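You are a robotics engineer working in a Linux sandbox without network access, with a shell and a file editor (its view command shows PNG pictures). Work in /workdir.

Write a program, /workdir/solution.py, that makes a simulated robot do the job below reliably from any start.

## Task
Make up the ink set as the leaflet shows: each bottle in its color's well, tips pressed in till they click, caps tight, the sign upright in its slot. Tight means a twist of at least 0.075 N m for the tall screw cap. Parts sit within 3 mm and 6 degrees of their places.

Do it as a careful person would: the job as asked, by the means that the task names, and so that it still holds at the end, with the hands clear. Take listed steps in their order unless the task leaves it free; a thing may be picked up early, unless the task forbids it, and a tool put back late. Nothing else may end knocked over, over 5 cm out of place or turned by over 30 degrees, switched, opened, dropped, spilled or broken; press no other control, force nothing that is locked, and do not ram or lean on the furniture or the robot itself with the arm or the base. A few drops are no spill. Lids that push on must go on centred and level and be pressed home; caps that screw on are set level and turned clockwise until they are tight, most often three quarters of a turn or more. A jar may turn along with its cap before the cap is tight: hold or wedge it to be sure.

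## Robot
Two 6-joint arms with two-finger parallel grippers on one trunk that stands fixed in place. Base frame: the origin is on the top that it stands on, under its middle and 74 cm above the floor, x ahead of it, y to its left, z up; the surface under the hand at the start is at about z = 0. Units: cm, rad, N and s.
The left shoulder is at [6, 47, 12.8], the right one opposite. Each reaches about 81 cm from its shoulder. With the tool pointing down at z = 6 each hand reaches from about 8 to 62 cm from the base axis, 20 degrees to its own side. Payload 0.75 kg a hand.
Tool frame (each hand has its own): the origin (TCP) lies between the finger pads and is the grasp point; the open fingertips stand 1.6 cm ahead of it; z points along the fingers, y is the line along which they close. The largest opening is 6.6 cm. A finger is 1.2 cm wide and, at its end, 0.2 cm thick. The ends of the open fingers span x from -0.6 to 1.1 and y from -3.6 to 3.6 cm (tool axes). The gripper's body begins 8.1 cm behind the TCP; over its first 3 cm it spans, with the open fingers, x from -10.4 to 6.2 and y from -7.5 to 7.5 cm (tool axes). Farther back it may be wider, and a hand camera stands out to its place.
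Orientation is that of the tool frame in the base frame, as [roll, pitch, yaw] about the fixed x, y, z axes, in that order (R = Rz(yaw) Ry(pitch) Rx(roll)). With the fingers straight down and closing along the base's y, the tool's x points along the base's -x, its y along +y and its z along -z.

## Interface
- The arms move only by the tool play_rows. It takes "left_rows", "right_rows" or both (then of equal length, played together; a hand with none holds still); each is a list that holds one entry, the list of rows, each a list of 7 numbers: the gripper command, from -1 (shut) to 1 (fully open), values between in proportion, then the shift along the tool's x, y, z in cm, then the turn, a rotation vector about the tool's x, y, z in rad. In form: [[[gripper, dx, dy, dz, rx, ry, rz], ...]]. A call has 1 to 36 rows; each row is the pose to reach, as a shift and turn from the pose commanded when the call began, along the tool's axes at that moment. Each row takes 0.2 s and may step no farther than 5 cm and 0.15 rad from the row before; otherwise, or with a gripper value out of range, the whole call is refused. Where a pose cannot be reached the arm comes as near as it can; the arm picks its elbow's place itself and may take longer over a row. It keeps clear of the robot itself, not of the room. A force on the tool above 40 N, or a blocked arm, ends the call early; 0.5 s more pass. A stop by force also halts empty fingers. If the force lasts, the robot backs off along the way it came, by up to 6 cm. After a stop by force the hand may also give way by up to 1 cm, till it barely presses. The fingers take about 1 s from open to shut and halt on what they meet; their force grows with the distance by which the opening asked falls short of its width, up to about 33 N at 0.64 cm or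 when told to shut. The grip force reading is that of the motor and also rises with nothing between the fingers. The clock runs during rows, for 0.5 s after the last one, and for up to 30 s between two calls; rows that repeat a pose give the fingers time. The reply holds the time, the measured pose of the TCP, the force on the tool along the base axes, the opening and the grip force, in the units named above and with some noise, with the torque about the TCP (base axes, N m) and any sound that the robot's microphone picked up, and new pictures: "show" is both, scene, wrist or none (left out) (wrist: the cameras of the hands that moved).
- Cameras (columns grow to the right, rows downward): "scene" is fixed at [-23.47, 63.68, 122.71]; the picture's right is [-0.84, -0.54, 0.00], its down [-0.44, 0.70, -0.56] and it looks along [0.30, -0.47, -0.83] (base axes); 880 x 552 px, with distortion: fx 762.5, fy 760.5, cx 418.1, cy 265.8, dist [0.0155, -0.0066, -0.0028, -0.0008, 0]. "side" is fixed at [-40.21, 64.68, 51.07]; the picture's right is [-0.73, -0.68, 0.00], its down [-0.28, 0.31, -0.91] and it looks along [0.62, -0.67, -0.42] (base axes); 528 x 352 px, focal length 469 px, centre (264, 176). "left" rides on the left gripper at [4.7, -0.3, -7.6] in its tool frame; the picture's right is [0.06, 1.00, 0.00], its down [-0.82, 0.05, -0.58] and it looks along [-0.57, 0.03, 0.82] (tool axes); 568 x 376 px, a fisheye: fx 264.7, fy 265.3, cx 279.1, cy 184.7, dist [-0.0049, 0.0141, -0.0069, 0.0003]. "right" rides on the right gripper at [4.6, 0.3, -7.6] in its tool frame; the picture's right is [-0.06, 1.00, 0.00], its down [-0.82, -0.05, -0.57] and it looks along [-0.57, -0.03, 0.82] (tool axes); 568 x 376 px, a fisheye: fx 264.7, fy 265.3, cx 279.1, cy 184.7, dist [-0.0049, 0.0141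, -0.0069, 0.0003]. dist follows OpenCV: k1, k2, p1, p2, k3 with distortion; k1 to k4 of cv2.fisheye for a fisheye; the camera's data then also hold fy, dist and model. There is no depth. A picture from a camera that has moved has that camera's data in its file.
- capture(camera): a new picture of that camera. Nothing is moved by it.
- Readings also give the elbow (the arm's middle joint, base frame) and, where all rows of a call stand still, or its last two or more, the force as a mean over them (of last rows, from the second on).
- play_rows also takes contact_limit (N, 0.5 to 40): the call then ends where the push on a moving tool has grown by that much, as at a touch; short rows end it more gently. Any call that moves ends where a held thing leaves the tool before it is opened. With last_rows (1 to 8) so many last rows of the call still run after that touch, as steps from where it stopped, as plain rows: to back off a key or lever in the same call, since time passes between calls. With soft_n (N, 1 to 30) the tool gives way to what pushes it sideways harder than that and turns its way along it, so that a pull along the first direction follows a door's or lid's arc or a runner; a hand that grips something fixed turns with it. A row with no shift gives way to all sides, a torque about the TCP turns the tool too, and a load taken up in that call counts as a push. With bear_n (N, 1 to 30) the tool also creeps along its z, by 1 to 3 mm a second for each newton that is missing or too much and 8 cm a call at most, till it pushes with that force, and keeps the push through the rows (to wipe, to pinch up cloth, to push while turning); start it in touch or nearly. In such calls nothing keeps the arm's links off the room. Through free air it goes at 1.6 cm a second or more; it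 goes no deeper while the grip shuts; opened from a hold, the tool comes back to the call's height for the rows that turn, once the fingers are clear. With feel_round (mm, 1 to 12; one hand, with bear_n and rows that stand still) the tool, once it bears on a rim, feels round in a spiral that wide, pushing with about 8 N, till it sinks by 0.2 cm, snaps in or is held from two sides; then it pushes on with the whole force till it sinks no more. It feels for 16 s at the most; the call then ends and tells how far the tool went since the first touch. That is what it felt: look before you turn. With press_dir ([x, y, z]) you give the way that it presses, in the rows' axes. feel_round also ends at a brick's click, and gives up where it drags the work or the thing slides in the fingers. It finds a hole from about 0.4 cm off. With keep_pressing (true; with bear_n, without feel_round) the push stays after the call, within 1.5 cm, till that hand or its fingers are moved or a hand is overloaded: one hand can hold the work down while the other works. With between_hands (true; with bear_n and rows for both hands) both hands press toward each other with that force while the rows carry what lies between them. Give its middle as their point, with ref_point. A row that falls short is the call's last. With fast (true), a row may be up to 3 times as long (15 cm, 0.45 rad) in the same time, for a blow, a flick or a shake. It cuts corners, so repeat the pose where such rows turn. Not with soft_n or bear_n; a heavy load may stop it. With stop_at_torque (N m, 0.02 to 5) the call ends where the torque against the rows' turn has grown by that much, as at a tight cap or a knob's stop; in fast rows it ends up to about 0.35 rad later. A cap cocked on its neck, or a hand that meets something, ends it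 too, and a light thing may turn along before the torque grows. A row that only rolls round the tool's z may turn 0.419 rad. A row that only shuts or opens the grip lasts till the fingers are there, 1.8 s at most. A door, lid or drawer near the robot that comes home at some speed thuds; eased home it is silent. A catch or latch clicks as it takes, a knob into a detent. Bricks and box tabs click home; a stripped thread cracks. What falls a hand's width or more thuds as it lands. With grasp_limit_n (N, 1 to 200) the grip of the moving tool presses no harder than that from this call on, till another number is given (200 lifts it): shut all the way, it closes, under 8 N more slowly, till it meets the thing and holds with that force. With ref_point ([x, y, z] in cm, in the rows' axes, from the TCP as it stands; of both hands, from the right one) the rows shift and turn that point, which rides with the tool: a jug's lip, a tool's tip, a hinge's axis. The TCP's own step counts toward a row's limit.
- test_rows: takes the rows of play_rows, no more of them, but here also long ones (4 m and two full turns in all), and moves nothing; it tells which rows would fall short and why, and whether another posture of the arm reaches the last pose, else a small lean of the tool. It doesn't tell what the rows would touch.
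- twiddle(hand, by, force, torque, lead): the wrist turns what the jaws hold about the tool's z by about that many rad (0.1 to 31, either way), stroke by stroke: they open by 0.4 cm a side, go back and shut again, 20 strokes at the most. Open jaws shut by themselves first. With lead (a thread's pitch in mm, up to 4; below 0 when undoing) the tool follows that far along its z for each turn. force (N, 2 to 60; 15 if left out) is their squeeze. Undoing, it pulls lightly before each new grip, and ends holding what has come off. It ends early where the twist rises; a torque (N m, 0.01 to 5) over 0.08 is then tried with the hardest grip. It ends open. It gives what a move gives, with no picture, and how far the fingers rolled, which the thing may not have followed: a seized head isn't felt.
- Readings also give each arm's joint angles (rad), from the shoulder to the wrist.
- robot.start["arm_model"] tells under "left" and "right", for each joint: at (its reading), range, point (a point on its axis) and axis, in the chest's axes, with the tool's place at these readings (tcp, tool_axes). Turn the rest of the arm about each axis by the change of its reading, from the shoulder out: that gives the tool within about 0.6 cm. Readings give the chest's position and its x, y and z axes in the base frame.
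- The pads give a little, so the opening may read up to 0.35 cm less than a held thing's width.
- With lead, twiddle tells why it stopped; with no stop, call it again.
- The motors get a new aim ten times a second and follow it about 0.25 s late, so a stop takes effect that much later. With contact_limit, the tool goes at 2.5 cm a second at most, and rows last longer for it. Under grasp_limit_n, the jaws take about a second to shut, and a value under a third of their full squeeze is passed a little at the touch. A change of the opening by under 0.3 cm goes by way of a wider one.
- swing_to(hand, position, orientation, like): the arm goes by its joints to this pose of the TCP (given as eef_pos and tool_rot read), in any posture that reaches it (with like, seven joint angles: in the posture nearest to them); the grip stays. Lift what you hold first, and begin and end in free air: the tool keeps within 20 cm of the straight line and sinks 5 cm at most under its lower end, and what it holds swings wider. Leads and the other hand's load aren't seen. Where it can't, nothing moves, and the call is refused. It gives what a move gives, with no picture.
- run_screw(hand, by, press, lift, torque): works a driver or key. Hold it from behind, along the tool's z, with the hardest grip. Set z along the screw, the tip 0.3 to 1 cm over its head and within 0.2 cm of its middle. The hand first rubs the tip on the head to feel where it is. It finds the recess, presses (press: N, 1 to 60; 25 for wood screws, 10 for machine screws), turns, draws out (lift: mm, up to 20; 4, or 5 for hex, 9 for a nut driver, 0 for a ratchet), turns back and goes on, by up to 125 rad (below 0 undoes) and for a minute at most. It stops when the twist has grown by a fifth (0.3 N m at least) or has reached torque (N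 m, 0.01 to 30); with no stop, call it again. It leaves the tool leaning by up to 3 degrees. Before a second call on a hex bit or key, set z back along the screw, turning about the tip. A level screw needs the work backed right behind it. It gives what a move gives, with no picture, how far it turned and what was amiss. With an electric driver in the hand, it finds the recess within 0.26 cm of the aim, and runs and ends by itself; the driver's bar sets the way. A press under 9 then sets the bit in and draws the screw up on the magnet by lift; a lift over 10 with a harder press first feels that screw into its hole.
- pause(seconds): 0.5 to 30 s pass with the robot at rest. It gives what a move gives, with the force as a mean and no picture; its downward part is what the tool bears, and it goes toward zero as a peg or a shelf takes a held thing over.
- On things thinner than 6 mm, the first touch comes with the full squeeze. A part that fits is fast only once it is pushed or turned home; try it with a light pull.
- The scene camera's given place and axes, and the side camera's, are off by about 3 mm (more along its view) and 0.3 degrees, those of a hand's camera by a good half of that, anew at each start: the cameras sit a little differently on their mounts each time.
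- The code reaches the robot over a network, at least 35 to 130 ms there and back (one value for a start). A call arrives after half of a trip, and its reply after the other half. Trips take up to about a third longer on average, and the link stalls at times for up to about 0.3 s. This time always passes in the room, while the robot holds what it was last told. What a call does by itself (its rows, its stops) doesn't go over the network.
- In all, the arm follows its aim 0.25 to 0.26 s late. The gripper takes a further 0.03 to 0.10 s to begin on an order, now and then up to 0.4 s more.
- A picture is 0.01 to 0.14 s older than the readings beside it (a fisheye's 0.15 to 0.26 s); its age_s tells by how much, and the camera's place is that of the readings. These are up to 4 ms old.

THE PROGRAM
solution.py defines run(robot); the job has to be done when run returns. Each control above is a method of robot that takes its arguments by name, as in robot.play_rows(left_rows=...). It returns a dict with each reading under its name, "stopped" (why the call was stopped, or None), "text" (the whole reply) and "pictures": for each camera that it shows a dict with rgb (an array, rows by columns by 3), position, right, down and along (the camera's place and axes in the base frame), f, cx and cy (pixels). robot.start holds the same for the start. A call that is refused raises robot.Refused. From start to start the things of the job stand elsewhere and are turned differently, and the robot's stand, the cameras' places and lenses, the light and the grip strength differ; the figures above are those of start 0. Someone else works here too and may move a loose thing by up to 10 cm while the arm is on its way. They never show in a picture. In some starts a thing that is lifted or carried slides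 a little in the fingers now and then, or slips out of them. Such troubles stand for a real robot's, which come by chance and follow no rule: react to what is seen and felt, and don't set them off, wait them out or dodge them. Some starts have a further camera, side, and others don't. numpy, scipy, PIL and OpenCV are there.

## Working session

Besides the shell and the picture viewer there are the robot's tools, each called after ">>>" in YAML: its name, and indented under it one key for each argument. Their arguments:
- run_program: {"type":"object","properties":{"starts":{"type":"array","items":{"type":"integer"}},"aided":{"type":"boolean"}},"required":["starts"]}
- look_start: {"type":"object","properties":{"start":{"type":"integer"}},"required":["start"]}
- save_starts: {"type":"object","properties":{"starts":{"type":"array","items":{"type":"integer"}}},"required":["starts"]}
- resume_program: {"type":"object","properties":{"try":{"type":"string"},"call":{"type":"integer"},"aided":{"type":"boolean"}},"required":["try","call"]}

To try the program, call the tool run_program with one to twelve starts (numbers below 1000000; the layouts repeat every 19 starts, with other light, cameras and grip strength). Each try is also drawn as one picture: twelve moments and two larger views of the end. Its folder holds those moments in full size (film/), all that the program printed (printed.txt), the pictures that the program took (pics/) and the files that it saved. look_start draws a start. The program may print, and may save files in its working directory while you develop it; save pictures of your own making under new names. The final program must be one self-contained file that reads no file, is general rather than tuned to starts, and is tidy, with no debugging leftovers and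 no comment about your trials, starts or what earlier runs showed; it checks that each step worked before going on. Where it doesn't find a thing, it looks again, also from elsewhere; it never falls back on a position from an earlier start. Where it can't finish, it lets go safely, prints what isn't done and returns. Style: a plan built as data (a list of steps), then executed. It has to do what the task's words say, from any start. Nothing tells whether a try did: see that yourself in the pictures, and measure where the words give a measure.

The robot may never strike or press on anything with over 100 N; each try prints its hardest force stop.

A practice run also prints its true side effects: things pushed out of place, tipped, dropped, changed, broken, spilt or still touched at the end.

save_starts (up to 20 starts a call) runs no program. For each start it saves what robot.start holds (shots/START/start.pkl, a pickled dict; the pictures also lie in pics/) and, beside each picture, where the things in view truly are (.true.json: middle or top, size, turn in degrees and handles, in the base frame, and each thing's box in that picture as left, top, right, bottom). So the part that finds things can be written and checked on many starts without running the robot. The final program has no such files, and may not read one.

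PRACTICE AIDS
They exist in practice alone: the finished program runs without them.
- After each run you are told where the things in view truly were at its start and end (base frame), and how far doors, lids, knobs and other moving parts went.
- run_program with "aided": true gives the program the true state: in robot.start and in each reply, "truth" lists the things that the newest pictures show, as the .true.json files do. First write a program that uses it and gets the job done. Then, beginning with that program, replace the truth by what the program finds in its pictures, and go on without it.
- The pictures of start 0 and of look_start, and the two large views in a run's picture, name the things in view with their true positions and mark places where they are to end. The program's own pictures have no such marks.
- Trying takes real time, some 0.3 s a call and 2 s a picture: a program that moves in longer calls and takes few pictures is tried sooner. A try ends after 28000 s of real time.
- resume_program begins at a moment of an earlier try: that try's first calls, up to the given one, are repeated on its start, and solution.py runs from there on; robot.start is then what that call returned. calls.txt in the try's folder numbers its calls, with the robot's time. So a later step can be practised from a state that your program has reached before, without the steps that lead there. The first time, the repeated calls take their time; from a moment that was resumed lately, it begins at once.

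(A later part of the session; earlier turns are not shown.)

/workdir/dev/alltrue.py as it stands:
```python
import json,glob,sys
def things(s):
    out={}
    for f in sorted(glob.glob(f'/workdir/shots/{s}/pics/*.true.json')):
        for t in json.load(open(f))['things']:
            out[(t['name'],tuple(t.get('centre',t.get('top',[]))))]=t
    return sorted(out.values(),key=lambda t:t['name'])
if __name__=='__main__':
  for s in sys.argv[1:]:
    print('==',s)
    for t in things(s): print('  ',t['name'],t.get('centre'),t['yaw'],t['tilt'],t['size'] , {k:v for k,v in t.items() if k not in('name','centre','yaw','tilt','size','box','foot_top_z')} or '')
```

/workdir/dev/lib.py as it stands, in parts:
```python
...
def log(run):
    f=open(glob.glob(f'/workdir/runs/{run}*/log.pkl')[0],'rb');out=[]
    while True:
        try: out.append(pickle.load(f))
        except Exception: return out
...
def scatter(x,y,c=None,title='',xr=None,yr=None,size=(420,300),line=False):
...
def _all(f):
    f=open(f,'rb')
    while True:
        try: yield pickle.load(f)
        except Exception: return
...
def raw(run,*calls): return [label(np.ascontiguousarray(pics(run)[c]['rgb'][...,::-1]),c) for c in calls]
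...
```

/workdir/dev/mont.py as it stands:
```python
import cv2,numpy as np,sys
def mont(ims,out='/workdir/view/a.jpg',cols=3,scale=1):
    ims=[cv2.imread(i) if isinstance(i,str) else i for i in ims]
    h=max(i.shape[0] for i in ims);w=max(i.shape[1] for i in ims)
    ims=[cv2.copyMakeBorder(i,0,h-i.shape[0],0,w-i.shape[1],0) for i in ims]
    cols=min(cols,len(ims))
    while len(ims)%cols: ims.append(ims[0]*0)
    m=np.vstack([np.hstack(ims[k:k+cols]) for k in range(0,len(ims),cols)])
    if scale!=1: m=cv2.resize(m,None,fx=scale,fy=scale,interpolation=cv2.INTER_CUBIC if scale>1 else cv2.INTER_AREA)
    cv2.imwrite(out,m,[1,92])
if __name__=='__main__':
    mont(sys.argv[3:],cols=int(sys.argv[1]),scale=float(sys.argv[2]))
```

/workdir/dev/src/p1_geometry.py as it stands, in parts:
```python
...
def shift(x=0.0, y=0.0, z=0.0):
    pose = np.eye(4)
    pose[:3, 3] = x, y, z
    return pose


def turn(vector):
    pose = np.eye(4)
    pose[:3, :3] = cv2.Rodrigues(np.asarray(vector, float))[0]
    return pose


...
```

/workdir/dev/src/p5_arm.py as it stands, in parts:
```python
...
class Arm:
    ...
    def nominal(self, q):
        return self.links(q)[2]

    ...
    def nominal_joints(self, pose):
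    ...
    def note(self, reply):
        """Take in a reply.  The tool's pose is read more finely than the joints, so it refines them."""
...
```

```bash
cd /workdir/dev; ./tr 021_start0 364 449 "follow| view |settle" | head -120
```

```text
[364 802s] confirm yellow bottle 0.61 0.61 13 [-0.06 0.19 -0.07 0. 0. -0.04] err[-0.1 0.2 0.1] tilt 0/0 
[364 802s] STEP green tip clicked in cpu 185
[364 802s] PICK tip left tilt 0 cost 0.91 [-15.66 7.8 2.77] U -> [3.4 7.02 8.71] U
[364 802s] travel left 0 0 1.9 [1.36 0.24 1.74 0.02 1.19 -0.2]
[366 806s] confirm tip 0.67 0.67 17 [0.22 -0.27 0.03 0. 0. 0.] err[0.6 -0.3 -0.2] tilt 0/0 
[368 809s] confirm tip 0.75 0.75 20 [-0.04 -0.03 0.09 0. 0. 0.] err[0.5 -0.3 -0.1] tilt 0/0 
[370 811s] closed tip 1.35
[370 811s] slip [0.52 -0.41 -0.68 0.14 0.11 -0.15]
[371 813s] travel left 0 3 1.9 [0.97 0.47 1.17 0.02 1.54 -0.19]
[373 816s] inhand tip 20 0.71 [-0.18 0. 0.11 0. -0.44 0.] err[0.2 0.1 -0.1] tilt 0/1 err[0.2 0. -0.2] tilt 1/1 
[375 818s] inhand tip 25 0.89 [0.48 0. -0.17 0. 0.74 -0.] err[-0.2 0.5 0.8] tilt 0/1 err[-0.3 0.8 1.] tilt 1/1 
[377 820s] sink 0.35 0.3 [3.55 6.62] [1.7, -1.1, 3.5] 1.35
[378 821s] sink 0.7 0.54 [3.54 6.59] [1.6, -1.1, 6.7] 1.35
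[379 822s] sink 1.05 0.62 [3.59 6.55] [1.0, -2.0, 10.8] 1.35
[380 823s] sink 1.4 0.8 [3.6 6.51] [1.9, -1.0, 13.1] 1.35
[380 823s] LOWERED tip 0.36 [0. 0. 0.] [0.66 -1.36 3.62 -0.39 -0.59 0.06]
[381 824s] press [0.48 -0.63 1.82] [2.1, -1.4, 11.8] 1.35
[382 825s] ! play_rows {'heard': 'snap' H'103 N'}
[382 825s] press [0.13 -0.52 0.16] [3.4, -3.4, 14.4] 1.35
[385 828s] STEP red tip clicked in cpu 186
[385 828s] PICK tip left tilt 0 cost 1.01 [-10.8 -7.5 2.82] U -> [-3.4 6.95 8.73] U
[385 828s] travel left 0 3 1.9 [1.32 0.82 0.76 0.02 1.6 1.73]
[387 833s] confirm tip 0.68 0.68 17 [-0.03 -0.13 -0. 0. 0. 0.] err? 
[389 836s] confirm tip 0.76 0.74 20 [0.16 0.04 -0.01 0. 0. 0.] err? 
[392 839s] closed tip 1.33
[392 839s] slip [0.06 -0.09 -0.75 -0.1 0.1 -0.06]
[393 841s] travel left 0 3 1.9 [1.09 0.34 1.37 0.02 1.46 -0.07]
[395 845s] inhand tip 21 0.75 [-0.05 0. -0.2 0. -0.07 0.] err? err? 
[397 847s] inhand tip 26 0.93 [0.07 -0. -0.15 0. -0. 0.] err? err? 
[399 849s] sink 0.35 0.24 [-3.21 6.65] [0.4, -1.4, 4.7] 1.33
[400 850s] sink 0.7 0.48 [-3.21 6.66] [-0.4, -0.9, 6.1] 1.33
[401 851s] sink 1.05 0.64 [-3.19 6.61] [-0.1, -1.4, 9.7] 1.33
[402 852s] sink 1.4 0.86 [-3.19 6.6] [1.7, -3.7, 13.5] 1.33
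[402 852s] LOWERED tip 0.27 [0. 0. 0.] [0.8 -0.48 2.73 -0.67 -0.25 -0.16]
[403 852s] press [0.6 -0.38 2.32] [0.8, -3.1, 14.2] 1.35
[404 854s] ! play_rows {'heard': 'snap' H'103 N'}
[404 854s] press [0.62 0.04 -0.12] [0.5, -1.5, 11.6] 1.35
[407 857s] STEP blue tip clicked in cpu 187
[407 857s] PICK tip right tilt 7 cost 1.13 [-13.08 -13.92 2.79] U -> [3.41 0.01 8.71] U
[407 857s] travel left 0 0 1.9 [0.1 -0.45 1.9 0. 1.6 0.]
[408 862s] travel right 0 0 1.9 [1.19 0.06 2. 0.08 1.11 -1.28]
[410 867s] confirm tip 0.49 0.49 17 [-2.18 2.28 0.04 0. 0. 0.] err[-2. 2.1 -0.1] tilt 0/0 
[412 870s] confirm tip 0.58 0.57 20 [2.1 -2.14 -0.1 0. 0. 0.] err[0.1 -0. -0.2] tilt 0/0 
[415 873s] closed tip 1.33
[415 873s] slip [-0.67 -0.55 -0.82 0.31 -0.17 0.18]
[416 874s] travel right 3 0 1.9 [1.05 0.64 0.89 -0.04 1.56 -0.18]
[418 878s] inhand tip 24 0.8 [0.91 0. 0.42 -0. -0.04 -0.] err[-0.8 0.4 1.3] tilt 0/0 err[-1.1 -0.4 0.8] tilt 0/0 
[420 881s] inhand tip 22 0.73 [-0.49 0. 0.11 -0. -0.88 0.] err[-0.6 -0.1 0.7] tilt 0/0 err[-0.5 0.2 0.6] tilt 1/0 
[422 883s] sink 0.35 0.3 [3.45 0.16] [-0.5, 0.1, 2.3] 1.33
[423 883s] sink 0.7 0.47 [3.49 0.21] [1.0, 1.6, 4.0] 1.33
[424 884s] sink 1.05 0.61 [3.53 0.29] [1.6, 1.9, 7.4] 1.33
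[425 885s] sink 1.4 0.86 [3.52 0.3] [4.5, 5.2, 13.8] 1.33
[425 885s] LOWERED tip 0.41 [0. 0. 0.] [0.55 1.41 4.06 0.66 -0.34 0.06]
[426 886s] ! play_rows {'heard': 'snap' H'103 N'}
[426 886s] press [0.04 0.48 1.41] [-2.3, -6.4, 6.6] 1.33
[429 890s] STEP orange tip clicked in cpu 188
[429 890s] PICK tip right tilt 0 cost 0.92 [8.95 -26.86 2.83] U -> [-3.41 0.02 8.71] U
[429 890s] travel right 0 0 1.9 [0.56 0.22 1.77 -0.06 1.23 0.12]
[431 893s] confirm tip 0.66 0.66 17 [-0.11 -0.1 0.01 0. 0. -0.] err[-0.6 0.3 0.3] tilt 0/0 
[433 896s] confirm tip 0.73 0.71 20 [0.33 0.03 0.1 0. 0. 0.] err[-0.3 0.4 0.4] tilt 0/0 
[435 898s] closed tip 1.35
[435 898s] slip [0.25 -0.05 0.09 0.02 -0.06 0.4]
[436 900s] travel right 0 3 1.9 [1.17 0.62 0.91 -0.06 1.68 -0.06]
[438 904s] inhand tip 23 0.82 [-0.51 -0. 0.02 -0. -0.68 0.] err[-0.2 0.5 -0.1] tilt 0/0 err[-0.1 0.7 -0.1] tilt 1/0 
[440 906s] inhand tip 26 0.93 [0.38 0. -0.13 0. 0.38 0.] err[0. 0.6 -0.2] tilt 0/1 err[-0.1 0.3 -0.1] tilt 1/1 
[442 908s] sink 0.35 0.36 [-3.24 0.36] [0.7, 4.2, 6.2] 1.35
[443 909s] sink 0.7 0.56 [-3.22 0.37] [1.6, 5.9, 9.9] 1.35
[444 910s] sink 1.05 0.67 [-3.2 0.39] [3.2, 8.7, 14.8] 1.35
[445 911s] ! play_rows {'heard': 'snap' H'103 N'}
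[445 911s] sink 1.4 0.97 [-3.19 0.38] [1.9, 5.9, 12.1] 1.35
[446 912s] sink 1.75 1.0 [-3.18 0.44] [2.0, 8.4, 17.5] 1.35
[446 912s] LOWERED tip -0.07 [0. 0. 0.] [0.9 0.73 -0.69 0.16 -0.16 0.11]
[449 915s] STEP purple tip clicked in cpu 189
[449 915s] PICK tip right tilt 105 cost 0.75 [23.08 -30.52 0.77] L -> [23.13 -30.87 0.75] L
[449 915s] travel right 0 6 1.9 [0.4 0.43 1.53 -0.18 1.02 0.42]
```

```bash
cd /workdir/runs; grep -l "bear_n" */calls.txt; grep -l "feel_round" */calls.txt; grep -l "twiddle" */calls.txt; head -5 021_start8/calls.txt; for r in 0*; do echo $r $(wc -l < $r/calls.txt) $(cut -d' ' -f2- $r/calls.txt | grep -oE "bear_n|feel_round|twiddle|contact_limit|soft_n|stop_at_torque|grasp_limit_n" | sort | uniq -c | tr '\n' ' '); done
```

```text
015_start8/calls.txt
1 4.6 s play_rows
2 6.4 s play_rows
3 6.8 s capture
4 11.3 s play_rows
5 12.1 s play_rows
002_start8
003_start8 64
004_start0 158
004_start9 158
005_start8 80
006_start8 59
007_start8 76
008_start8 64
009_start8 88
010_start8 114
011_start8 114
012_start8 147
013_start8 204
014_start8 261
015_start8 106 2 twiddle
016_start8 219
017_start8 128
018_start8 103
019_start8 90
020_start19 20
020_start20 20
020_start21 20
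020_start22 20
020_start24 20
020_start26 20
020_start28 20
020_start29 20
020_start32 20
020_start37 20
021_start0 2889
021_start3 312
021_start8 2205bash: 002_start8/calls.txt: No such file or directory
cut: 002_start8/calls.txt: No such file or directory
```

```bash
cd /workdir/dev; ./tr 021_start0 556 660 "follow| view |settle" | head -120
```

```text
[556 1052s] STEP green cap tight cpu 192
[556 1052s] PICK cap left tilt 0 cost 0.59 [-14.19 0.41 3.26] U -> [3.4 7.02 8.71] U
[556 1052s] travel right 0 0 1.9 [0.1 -0.45 1.9 0. 1.6 0.]
[557 1057s] travel left 0 3 1.9 [1.36 0.47 1.36 0.02 1.34 -0.2]
[559 1063s] confirm cap 0.64 0.64 16 [0.39 -0.29 -0.03 0. 0. 0.] err[0.5 -0.2 -0.4] tilt 0/0 
[561 1066s] confirm cap 0.62 0.55 20 [-0.16 -0.02 -0.23 0. 0. 0.] err[0.3 -0.2 -0.7] tilt 0/0 
[563 1068s] closed cap 2.38
[563 1068s] slip [-0.19 0.32 -0.94 -0.04 0.09 -0.09]
[564 1069s] travel left 6 0 1.6 [0.97 0.46 1.12 0.02 1.6 -0.19]
[566 1073s] inhand cap 26 0.87 [-0.21 -0. 0.19 -0. -0.74 0.] err[0.3 -0.4 0.1] tilt 0/0 err[0.3 -0.3 -0.1] tilt 1/0 
[568 1075s] inhand cap 26 0.87 [-0.08 -0. 0.02 0. -0.16 0.] err[0.2 0.2 -0.1] tilt 0/1 err[0.2 0.2 -0.2] tilt 0/1 
[571 1078s] sink 0.35 0.26 [3.56 6.68] [0.5, -0.1, 3.7] 2.38
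[572 1079s] sink 0.7 0.6 [3.61 6.61] [-0.2, -1.2, 4.7] 2.38
[573 1080s] sink 1.05 0.97 [3.56 6.68] [0.4, -2.1, 3.0] 2.38
[574 1080s] sink 1.4 1.31 [3.57 6.64] [1.0, -1.2, 4.5] 2.38
[575 1081s] sink 1.75 1.68 [3.58 6.65] [1.1, -1.8, 3.8] 2.38
[576 1082s] sink 2.1 1.99 [3.57 6.66] [1.9, -1.7, 3.6] 2.38
[577 1083s] sink 2.45 2.29 [3.54 6.67] [0.6, -3.3, 9.5] 2.38
[578 1084s] sink 2.8 2.31 [3.59 6.61] [4.1, -6.2, 16.4] 2.38
[578 1084s] LOWERED cap -0.06 [0. 0. 0.] [0.76 -1.31 -0.6 -0.13 -0.07 -0.27]
[581 1087s] above left 0.0 [0.96 0.47 1.27 0.02 1.43 0.01]
[581 1087s] travel left 0 0 1.9 [0.96 0.45 1.14 0.02 1.58 2.61]
[583 1093s] confirm cap 0.63 0.63 16 [-0.18 0.01 0.07 0. 0. 0.] err[-0.2 0.2 0.1] tilt 0/0 
[585 1096s] confirm cap 0.74 0.78 20 [-0.15 -0.15 0.08 0. 0. 0.] err[-0.3 0. 0.2] tilt 0/0 
[587 1098s] closed cap 2.29
[589 1104s] twist True 2.866 0.013 [-0.04, 0.06, 0.05] [-1.0, 2.3, 3.2] [3.42 6.97 11.57] 2.29
[590 1108s] twist True 5.152 0.007 [-0.06, -0.18, 0.01] [-2.8, 4.0, 0.5] [3.41 6.98 11.51] 2.29
[590 1108s] TWISTED False 5.15 [3.41 6.98 11.51]
[593 1111s] REFUSED play_rows row 1 steps farther than a row can; nothing moved
[593 1111s] TROUBLE row 1 steps farther than a row can; nothing moved
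[596 1114s] STEP green cap tight cpu 193
[596 1114s] above left 0.0 [0.97 0.47 1.27 0.02 1.43 0.01]
[596 1114s] travel left 0 0 1.7 [0.96 0.45 1.14 0.02 1.58 2.61]
[599 1124s] confirm cap 0.6 0.6 16 [-0. -1.31 -0.02 0. 0. 0.] err[-0.3 -1.3 2.2] tilt 0/0 
[601 1126s] confirm cap 0.7 0.71 20 [0.09 -0.73 0.07 0. 0. 0.] err[-0.3 -2. 2.3] tilt 0/0 
[604 1130s] closed cap 2.28
[606 1136s] twist True 2.874 0.009 [-0.11, 0.07, 0.04] [-5.9, 10.1, 6.1] [3.45 6.91 11.62] 2.28
[607 1140s] twist True 5.154 0.009 [0.19, 0.03, 0.02] [-2.9, 6.5, 4.2] [3.45 6.88 11.47] 2.28
[607 1140s] TWISTED False 5.15 [3.45 6.88 11.47]
[610 1143s] REFUSED play_rows row 1 steps farther than a row can; nothing moved
[610 1143s] TROUBLE row 1 steps farther than a row can; nothing moved
[613 1146s] STEP green cap tight cpu 194
[613 1146s] above left 0.0 [0.97 0.47 1.26 0.02 1.44 0.01]
[613 1146s] travel left 0 0 1.8 [0.97 0.46 1.13 0.02 1.59 2.61]
[616 1156s] confirm cap 0.54 0.54 16 [0.17 -0.58 -0.06 0. 0. 0.] err[-0.1 -2.6 4.2] tilt 0/0 
[618 1159s] confirm cap 0.56 0.53 20 [-0.2 -0.19 -0.12 0. 0. 0.] err[-0.3 -2.8 4.1] tilt 0/0 
[625 1166s] closed cap 2.31
[627 1173s] ! play_rows {'stopped': 'stopped in row 20 (left hand): the torque grew by the amount asked; the commanded pose is now the measured one' H'103 N'}
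[627 1173s] twist False 2.308 0.0 [-0.09, -0.12, -0.03] [-0.3, -1.2, 2.4] [3.44 6.87 11.84] 2.29
[628 1174s] proof 0.023 [-0.07, -0.11, 0.12] 2.29
[629 1175s] ! play_rows {'stopped': 'stopped in row 3 (left hand): the torque grew by the amount asked; the commanded pose is now the measured one' H'103 N'}
[629 1175s] twist False 2.456 0.0 [0.17, 0.14, -0.19] [3.2, -2.2, 2.7] [3.46 6.9 11.86] 2.28
[630 1176s] proof 0.021 [0.14, 0.12, 0.02] 2.28
[631 1178s] ! play_rows {'stopped': 'stopped in row 3 (left hand): the torque grew by the amount asked; the commanded pose is now the measured one' H'103 N'}
[631 1178s] twist False 2.553 0.0 [0.22, 0.08, -0.03] [0.3, -1.2, 0.3] [3.44 6.93 11.85] 2.29
[632 1179s] proof 0.028 [0.08, 0.09, 0.04] 2.29
[633 1180s] ! play_rows {'stopped': 'stopped in row 3 (left hand): the torque grew by the amount asked; the commanded pose is now the measured one' H'103 N'}
[633 1180s] twist False 2.628 0.0 [0.18, 0.07, -0.16] [0.8, -2.8, 5.3] [3.44 6.95 11.84] 2.29
[634 1181s] proof 0.024 [0.18, 0.12, 0.05] 2.29
[635 1182s] ! play_rows {'stopped': 'stopped in row 3 (left hand): the torque grew by the amount asked; the commanded pose is now the measured one' H'103 N'}
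[635 1182s] twist False 2.706 0.0 [0.14, 0.07, -0.1] [2.2, -1.5, 4.4] [3.43 7.05 11.86] 2.23
[636 1183s] proof 0.021 [0.15, 0.11, 0.01] 2.23
[637 1184s] ! play_rows {'stopped': 'stopped in row 3 (left hand): the torque grew by the amount asked; the commanded pose is now the measured one' H'103 N'}
[637 1184s] twist False 2.8 0.0 [0.2, 0.09, -0.18] [2.6, -2.7, 6.0] [3.43 7.1 11.89] 2.17
[638 1185s] proof 0.015 [0.04, -0.01, 0.03] 2.17
[638 1185s] TWISTED True 2.82 [3.44 7.1 11.91]
[641 1189s] TROUBLE the cap does not screw down
[643 1191s] STEP green cap tight cpu 194
[643 1191s] above left 0.0 [0.97 0.48 1.26 0.02 1.44 0.01]
[643 1191s] travel left 0 0 1.8 [0.97 0.46 1.12 0.02 1.59 2.61]
[645 1197s] confirm cap 0.52 0.52 16 [0.44 -0.2 -0.06 0. 0. 0.] err[-0.8 -2. 5.] tilt 0/0 
[647 1199s] confirm cap 0.46 0.38 20 [-0.25 0.06 -0.08 0. 0. 0.] err[-1.1 -1.9 4.9] tilt 0/0 
[652 1204s] closed cap 2.31
[654 1206s] ! play_rows {'stopped': 'stopped in row 3 (left hand): the torque grew by the amount asked; the commanded pose is now the measured one' H'103 N'}
[654 1206s] twist False 0.13 0.0 [0.18, 0.14, -0.16] [2.0, -3.6, 2.9] [3.36 6.61 11.68] 2.29
[655 1207s] proof 0.019 [-0.3, -0.19, 0.0] 2.29
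[655 1207s] TWISTED True 0.15 [3.34 6.63 11.69]
[658 1211s] TROUBLE the cap does not screw down
[660 1212s] STEP green cap tight cpu 195
[660 1212s] above left 0.0 [0.97 0.48 1.26 0.02 1.44 0.01]
[660 1212s] travel left 0 0 1.6 [0.97 0.46 1.12 0.02 1.59 2.61]
```

```bash
cd /workdir/dev; cat > q.py <<'E'
from lib import *
import collections
for r in sorted(glob.glob('/workdir/runs/0[01]*')):
    if not os.path.exists(r+'/log.pkl'): continue
    c=collections.Counter()
    from lib import _all
    for rec in _all(r+'/log.pkl'):
        n,kw=rec[0],rec[1]
        for k in kw:
            if k not in('left_rows','right_rows','show','camera'): c[k]+=1
    print(r[-12:],dict(c))
E
python3 q.py; ls ../runs/021_start0 ../runs/019_start8; tail -30 ../runs/019_start8/printed.txt | cut -c1-200
```

```text
../runs/019_start8:
calls.txt
film
film.png
log.pkl
pics
printed.txt
solution.py
trace.txt

../runs/021_start0:
calls.txt
film
film.png
keep.pkl
log.pkl
pics
printed.txt
solution.py
states.pkl
trace.txt
(0, 0.5) [1.34 5.13 4.11] [ 1.28  6.08 -0.57] 8.7 (array([-3.34,  0.5 , 11.  ]), 130.0, 0) (array([-3.44,  0.  ,  6.3 ]), 0.0, 0) 
(0.4, 0) [ 3.86 -0.46  2.29] [ 5.18  1.01 -0.81] 7.7 (array([-2.94,  0.  , 11.  ]), 130.0, 1) (array([-3.44, -0.1 ,  6.3 ]), 0.0, 0) 
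(0, -0.35) [-1.11 -3.    4.68] [-0.92 -3.35 -1.05] 14.5 (array([-3.54, -0.5 , 11.  ]), 130.0, 1) (array([-3.44,  0.  ,  6.3 ]), 0.0, 0) 
(-0.3, 0) [-2.31  0.65  6.33] [-0.88  0.88 -3.55] 8.3 (array([-3.44,  0.1 , 10.7 ]), 130.0, 0) (array([-3.44,  0.  ,  6.3 ]), 0.0, 1) 
real 52 cpu 1Traceback (most recent call last):
  File "/workdir/dev/q.py", line 10, in <module>
    if k not in('left_rows','right_rows','show','camera'): c[k]+=1
       ^^^^^^^^^^^^^^^^^^^^^^^^^^^^^^^^^^^^^^^^^^^^^^^^^^
ValueError: The truth value of an array with more than one element is ambiguous. Use a.any() or a.all()
```

```bash
cd /workdir/runs; for r in 0[01]*; do echo $r $(grep -oE "bear_n=[a-z0-9.]*|feel_round=[a-z0-9.]*|twiddle\(|contact_limit=[a-z0-9.]*|soft_n=[a-z0-9.]*|stop_at_torque=[a-z0-9.]*|grasp_limit_n=[a-z0-9.]*|keep_pressing" $r/solution.py 2>/dev/null| sort | uniq | tr '\n' ' '); done; cat 015_start8/printed.txt | cut -c1-220 | tail -30
```

```text
002_start8
003_start8
004_start0
004_start9
005_start8
006_start8
007_start8
008_start8
009_start8
010_start8
011_start8
012_start8
013_start8
014_start8
015_start8 twiddle(
016_start8 stop_at_torque=.12
017_start8
018_start8
019_start8
1 tw [ 2.86  0.35 56.61 -0.77  0.62 95.54] F [-4.8, -12.4, -6.3] open 6.58 0.0  the force on the tool changed by as much as was asked; the commanded pose is now the measured one 
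{'stopped': 'the force on the tool changed by as much as was asked; the commanded pose is now the measured one', 't': 225.7, 'stops so far': '2, the hardest at 41 N', 'fingers rolled': 4.189, 'strokes': 2} [ 1.1   0.76  
2 tw [ 2.78  0.78 61.63 -0.59  0.09 95.21] F [2.4, 6.0, 3.5] open 0.0 25.4  the jaws are shut, and hold nothing 
{'stopped': 'the jaws are shut, and hold nothing', 't': 228.6, 'stops so far': '2, the hardest at 41 N', 'fingers rolled': 0.0, 'strokes': 0} [ 1.1   0.76  0.53 -0.05  1.87  3.06]
real 25 cpu 0
Traceback (most recent call last):
  File "solution.py", line 606, in run
    try: _run(_rec)
         ~~~~^^^^^^
  File "solution.py", line 579, in run
    glide(R,raised(R.tool,4),1,show='wrist');tell(R,'up','cap');tell(R,'up','orange')
    ~~~~~^^^^^^^^^^^^^^^^^^^^^^^^^^^^^^^^^^^
  File "solution.py", line 563, in glide
    return a.follow([a.joints_for(nudged(S,tw*(i+1)/n)) for i in range(n)],rest,**kw)
           ~~~~~~~~^^^^^^^^^^^^^^^^^^^^^^^^^^^^^^^^^^^^^^^^^^^^^^^^^^^^^^^^^^^^^^^^^^
  File "solution.py", line 465, in follow
    rising, falling = self.slack(q)
                      ~~~~~~~~~~^^^
  File "solution.py", line 424, in slack
    stretch = np.sin(q[SHOULDER] + 0.2) + np.sin(q[SHOULDER] + q[ELBOW])
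                     ~^^^^^^^^^^
TypeError: 'NoneType' object is not subscriptable
```

```bash
cd /workdir/dev; W=150 ./tr 021_start0 470 531 "follow| view |settle|travel"; grep -ho "'heard': '[^']*'" ../runs/0*/trace.txt | sort | uniq -c; grep -h "out of reach" ../runs/021*/trace.txt | cut -c1-250 | head -5; python3 - <<'E'
from lib import *
from lib import _all
for r in ['021_start0','021_start8']:
    f=[ (o['left_gripper_force'],o['right_gripper_force']) for n,k,o in _all(f'/workdir/runs/{r}/log.pkl') if 'left_gripper_force' in o]
    f=np.array(f);print(r,[np.median(x[x>12]) for x in f.T])
E
```

```text
[470 952s] confirm tip 0.41 0.41 20 [1.31 3.23 0.17 0. 0. 0.06] err[0.3 1.2 0.7] tilt 90/90 
[472 954s] confirm tip 0.4 0.35 20 [0.14 -0.16 0. -0. 0. -0.32] err[0.4 1.1 0.7] tilt 90/90 
[475 958s] closed tip 1.36
[475 958s] slip [0.86 0.95 0.77 -0.05 0.12 0.14]
[478 965s] inhand tip 13 0.57 [-1.84 0. -0.96 0. -0.61 0.] err[-1.8 1.3 -1.3] tilt 0/1 err[-0.1 0.6 -1.6] tilt 1/1 
[480 967s] inhand tip 14 0.64 [-0.26 -0. -0.59 0. -1.44 0.] err[-0.8 -0.3 -1.6] tilt 0/0 err[-0.6 -0.4 -1.3] tilt 2/0 
[485 972s] sink 0.35 0.21 [4.46 -7.4] [0.1, 0.2, 2.6] 1.35
[486 973s] sink 0.7 0.4 [4.46 -7.4] [2.2, 2.4, 5.2] 1.35
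[487 974s] sink 1.05 0.55 [4.43 -7.36] [3.4, 2.7, 9.2] 1.35
[487 974s] LOWERED tip 0.38 [0. 0. 0.] [1.05 0.38 3.84 0.35 -0.46 0.03]
[488 975s] press [1.38 0.17 2.14] [7.1, 7.5, 17.7] 1.36
[489 976s] press [1.66 -0.42 2.02] [4.5, 7.3, 21.5] 1.36
[490 977s] press [1.52 -0.99 1.96] [-2.9, 5.1, 25.1] 1.35
[491 978s] press [1.82 -1.28 1.96] [-0.2, 10.7, 29.0] 1.35
[492 979s] press [2.04 -1.47 1.94] [-3.8, 9.9, 33.6] 1.35
[493 980s] ! play_rows {'stopped': 'stopped in row 2 (right hand): the force on the tool passed its limit at 42 N (the readings are from after the sto
[496 983s] TROUBLE the tip has not clicked
[499 986s] STEP purple tip clicked in cpu 191
[499 986s] above right 0.0 [0.98 0.51 1.22 -0.06 1.49 -0.03]
[501 990s] confirm tip 0.29 0.29 14 [-1.08 0.43 0.01 0. 0. 0.] err[-0.1 0.5 0.2] tilt 0/3 
[503 993s] confirm tip 0.43 0.49 16 [0.25 0.06 0.02 0. 0. 0.] err[0.2 0.6 0.2] tilt 0/3 
[507 997s] closed tip 1.35
[508 998s] press [4.19 6.19 8.84] [5.3, 8.2, -0.2] 1.35
[509 999s] press [3.68 6.14 8.7] [7.4, 9.9, 3.8] 1.35
[510 1000s] press [3.54 6.12 8.86] [3.6, 4.6, 4.6] 1.35
[511 1001s] press [3.34 5.93 8.76] [6.1, 9.9, 9.1] 1.35
[512 1002s] press [3.25 5.61 8.7] [4.5, 6.8, 9.3] 1.35
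[513 1003s] press [2.85 5.53 8.6] [6.5, 10.4, 12.9] 1.35
[514 1004s] press [2.76 5.25 8.19] [1.8, 0.9, 8.1] 1.33
[517 1008s] TROUBLE the tip has not clicked
[519 1009s] STEP purple tip clicked in cpu 191
[519 1009s] above right 0.0 [0.98 0.51 1.22 -0.06 1.49 -0.03]
[521 1011s] confirm tip 0.46 0.46 17 [-3.99 -3.63 0. 0. 0. 0.] err[-3. -3.5 0.2] tilt 0/1 
[523 1014s] confirm tip 0.36 0.45 16 [1.54 1.29 0.06 0. 0. 0.] err[-1.5 -2.3 0.3] tilt 0/1 
[525 1016s] closed tip 1.35
[526 1017s] press [1.63 3.56 5.57] [-5.4, -7.8, 2.4] 1.35
[527 1018s] press [1.69 3.75 4.69] [-4.2, -4.7, 7.4] 1.35
[528 1019s] ! play_rows {'heard': 'snap' H'103 N'}
[528 1019s] press [1.65 3.02 2.72] [-3.9, -7.1, 6.5] 1.35
[531 1022s] STEP yellow tip clicked in cpu 191
[531 1022s] PICK tip right tilt 0 cost 0.92 [12.41 -34.23 1.63] U -> [-3.41 -6.98 8.71] U
     11 'heard': 'snap'
021_start0 [np.float64(33.0), np.float64(33.0)]
021_start8 [np.float64(33.0), np.float64(33.0)]
```

```bash
cd /workdir/dev; W=150 ./tr 021_start0 826 870 "follow| view |settle|travel"; grep -E "TWISTED" ../runs/021_start[08]/trace.txt | awk '{printf "%s %s | ", substr($4,1,1),$5}'
```

```text
[826 1452s] STEP blue cap tight cpu 198
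[826 1452s] PICK cap right tilt 7 cost 0.77 [4.39 -20.84 3.29] U -> [3.41 0.01 8.71] U
[829 1460s] confirm cap 0.74 0.74 17 [0.1 -0.85 -0.11 0. 0. 0.] err? 
[831 1462s] confirm cap 0.71 0.62 20 [-0.12 -0.05 -0.48 0. 0. 0.] err? 
[833 1465s] closed cap 2.34
[833 1465s] slip [-0.32 0.15 -1.48 -0.26 -0.23 0.36]
[836 1470s] inhand cap 18 0.56 [0.09 -0. 0.21 -0. -0.27 0.] err? err? 
[838 1472s] inhand cap 25 0.76 [-0.15 0. 0.03 -0. -0.28 -0.] err? err? 
[840 1474s] sink 0.35 0.28 [3.44 0.21] [9.5, 15.3, 2.9] 2.34
[841 1475s] sink 0.7 0.49 [3.44 0.22] [9.9, 15.8, 3.2] 2.34
[842 1476s] sink 1.05 0.72 [3.4 0.16] [8.8, 14.2, 5.1] 2.34
[843 1477s] sink 1.4 0.73 [3.43 0.12] [0.6, -1.8, 10.7] 2.34
[843 1477s] LOWERED cap 1.66 [0. 0. 0.] [-0.22 -0.35 16.59 0.66 -0.49 0.41]
[846 1480s] inhand cap 26 0.79 [-0.16 0. 0.03 -0. -0.22 -0.] err? err? 
[852 1486s] sink 0.35 -0.01 [3.51 0.18] [9.0, 15.3, 3.3] 2.33
[853 1486s] sink 0.7 0.2 [3.54 0.22] [8.0, 13.8, 2.3] 2.33
[853 1486s] LOWERED cap 2.16 [0. 0. 0.] [0.72 0.6 21.63 0.48 -0.16 -0.07]
[856 1489s] inhand cap 26 0.79 [0.07 0. -0.03 0. 0.06 0.] err? err? 
[864 1497s] sink 0.35 0.52 [3.54 0.03] [9.8, 15.4, 3.1] 2.33
[865 1498s] sink 0.7 0.91 [3.55 -0.] [10.0, 16.3, 2.2] 2.33
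[866 1498s] sink 1.05 1.08 [3.53 -0.11] [7.1, 11.7, 2.4] 2.33
[867 1499s] sink 1.4 1.45 [3.75 -0.31] [2.1, -0.3, 11.3] 2.33
[868 1500s] sink 1.75 1.5 [3.78 -0.33] [2.2, -0.1, 14.7] 2.31
[869 1501s] sink 2.1 1.67 [3.84 -0.39] [1.8, -1.8, 18.4] 2.31
[870 1502s] sink 2.45 1.73 [3.83 -0.46] [3.2, -0.6, 19.7] 2.29
[870 1502s] LOWERED cap 0.63 [0.17 0. 0.] [3.5 -6.54 6.28 -0.13 -0.03 -0.13]
F 5.15 | F 5.15 | T 2.82 | T 0.15 | F 5.13 | F 5.15 | F 5.15 | T 2.17 | T 0.8 | T 0.38 | F 5.15 | F 5.16 | T 2.3 | T 0.83 | T 0.83 | F 5.15 | F 5.16 | F 5.16 | T 2.77 | T 0.69 | F 5.16 | F 5.15 | T 2.22 | T 0.49 | F 5.18 | F 5.15 | F 5.16 | T 2.38 | T 0.17 | T 0.44 | 
```

```bash
cd /workdir/dev; cat mont.py; cat > q.py <<'E'
from lib import *
from lib import _all
r='021_start0'
for i,(n,k,o) in enumerate(_all(f'/workdir/runs/{r}/log.pkl')):
    if i in (420,438,480,566,829,836,838,846,856):
        print(i,[(t['name'][:12],list(np.round(np.subtract(t['centre'],(29.4,0,0)),1)),t['tilt']) for t in o.get('truth') or [] if np.hypot(t['centre'][0]-32.8,t['centre'][1])<2])
    if i>860: break
mont(raw(r,420,829,836,838,846,856),3)
E
python3 q.py | sed 's/np.float64//g'
```

```text
import cv2,numpy as np,sys
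def mont(ims,out='/workdir/view/a.jpg',cols=3,scale=1):
    ims=[cv2.imread(i) if isinstance(i,str) else i for i in ims]
    h=max(i.shape[0] for i in ims);w=max(i.shape[1] for i in ims)
    ims=[cv2.copyMakeBorder(i,0,h-i.shape[0],0,w-i.shape[1],0) for i in ims]
    cols=min(cols,len(ims))
    while len(ims)%cols: ims.append(ims[0]*0)
    m=np.vstack([np.hstack(ims[k:k+cols]) for k in range(0,len(ims),cols)])
    if scale!=1: m=cv2.resize(m,None,fx=scale,fy=scale,interpolation=cv2.INTER_CUBIC if scale>1 else cv2.INTER_AREA)
    cv2.imwrite(out,m,[1,92])
if __name__=='__main__':
    mont(sys.argv[3:],cols=int(sys.argv[1]),scale=float(sys.argv[2]))
420 [('square blue ', [(3.4), (0.0), (6.3)], 0), ('dropper tip', [(3.5), (0.1), (11.8)], 0)]
438 [('square blue ', [(3.4), (0.0), (6.3)], 0), ('dropper tip', [(3.4), (0.0), (10.4)], 1)]
480 [('square blue ', [(3.4), (0.0), (6.3)], 0), ('dropper tip', [(3.4), (0.0), (10.4)], 1)]
566 [('square blue ', [(3.4), (-0.1), (6.3)], 0), ('dropper tip', [(3.4), (0.0), (10.4)], 1)]
829 [('square blue ', [(3.5), (-0.3), (6.4)], 5), ('dropper tip', [(3.5), (-0.7), (10.5)], 4)]
836 [('square blue ', [(3.5), (-0.3), (6.4)], 5), ('dropper tip', [(3.5), (-0.7), (10.5)], 4)]
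838 [('square blue ', [(3.5), (-0.3), (6.4)], 5), ('dropper tip', [(3.5), (-0.7), (10.5)], 4)]
846 [('square blue ', [(3.5), (-0.2), (6.3)], 2), ('dropper tip', [(3.5), (-0.4), (10.4)], 2)]
856 [('square blue ', [(3.5), (-0.2), (6.3)], 2), ('dropper tip', [(3.5), (-0.4), (10.4)], 2)]Traceback (most recent call last):
  File "/workdir/dev/q.py", line 8, in <module>
    mont(raw(r,420,829,836,838,846,856),3)
    ~~~~^^^^^^^^^^^^^^^^^^^^^^^^^^^^^^^^^^
  File "/workdir/dev/mont.py", line 10, in mont
    cv2.imwrite(out,m,[1,92])
    ~~~~~~~~~~~^^^^^^^^^^^^^^
cv2.error: OpenCV(4.12.0) :-1: error: (-5:Bad argument) in function 'imwrite'
> Overload resolution failed:
>  - Expected 'filename' to be a str or path-like object
>  - Expected 'filename' to be a str or path-like object
```

View /workdir/view/a.jpg

```text
The path /workdir/view/a.jpg does not exist. Please provide a valid path.
```

```bash
cd /workdir/dev; sed -i 's/^def mont(ims,out=.\/workdir\/view\/a.jpg.,cols=3,scale=1):/def mont(ims,cols=3,scale=1,out="\/workdir\/view\/a.jpg"):/' mont.py; cat > q.py <<'E'
from lib import *
mont(raw('021_start0',583,829,836,846),2)
E
python3 q.py
```

```text
(no output)
```

View /workdir/view/a.jpg

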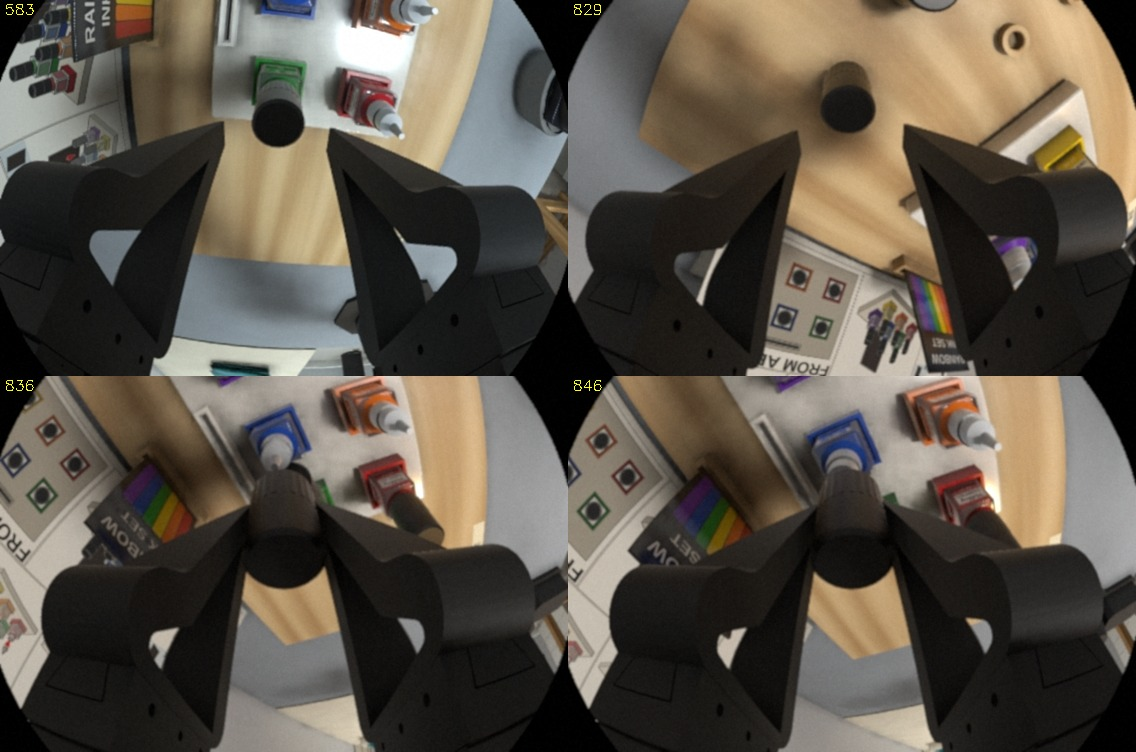

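```bash
cd /workdir/dev; cp -r src src_021; cat > q.py <<'E'
from lib import *
from lib import _all
# true commanded aim reconstructed from rows; slack statistics per joint and direction
out=[]
for r in ['021_start0','021_start8']:
    L=_all(f'/workdir/runs/{r}/log.pkl');st=next(L)[2]
    class Rb: start=st
    A={s:Arm(Rb,s) for s in('left','right')};cmd={s:A[s].nominal(A[s].q) for s in A};stops={s:0 for s in A}
    for i,(n,k,o) in enumerate(L):
        if n!='play_rows' or 'refused' in o: continue
        s='left' if 'left_rows' in k else 'right';a=A[s];rows=k[s+'_rows'][0];q0=a.q;a.note(o)
        aims=[a.nominal_joints(cmd[s])]+[a.nominal_joints(cmd[s]@shift(*x[1:4])@turn(x[4:])) for x in rows]
        cmd[s]=a.nominal(aims[-1])
        if o['stopped']: cmd[s]=a.nominal(a.q);stops[s]+=1;continue
        out.append((r,s,i+1,stops[s],q0,a.q,aims[0],aims[-1],len(rows)))
pickle.dump(out,open('slack.pkl','wb'))
ims=[]
for r in ['021_start0','021_start8']:
  for j in (0,1,2,4):
    D=[d for d in out if d[0]==r and d[3]==0 and abs(d[5][j]-d[4][j])>.002 and d[8]<8]
    ims.append(scatter([np.sin(d[5][1]+.2)+np.sin(d[5][1]+d[5][2]) for d in D],[(d[5][j]-d[7][j])*1000 for d in D],[(d[5][j]>d[4][j])+2*(d[1]=='left') for d in D],f'{r} j{j}',xr=(1,2),yr={1:(-30,60),2:(-15,25)}.get(j,(-15,15)),size=(380,330)))
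mont(ims,4)
E
python3 q.py
```

```text
(no output)
```

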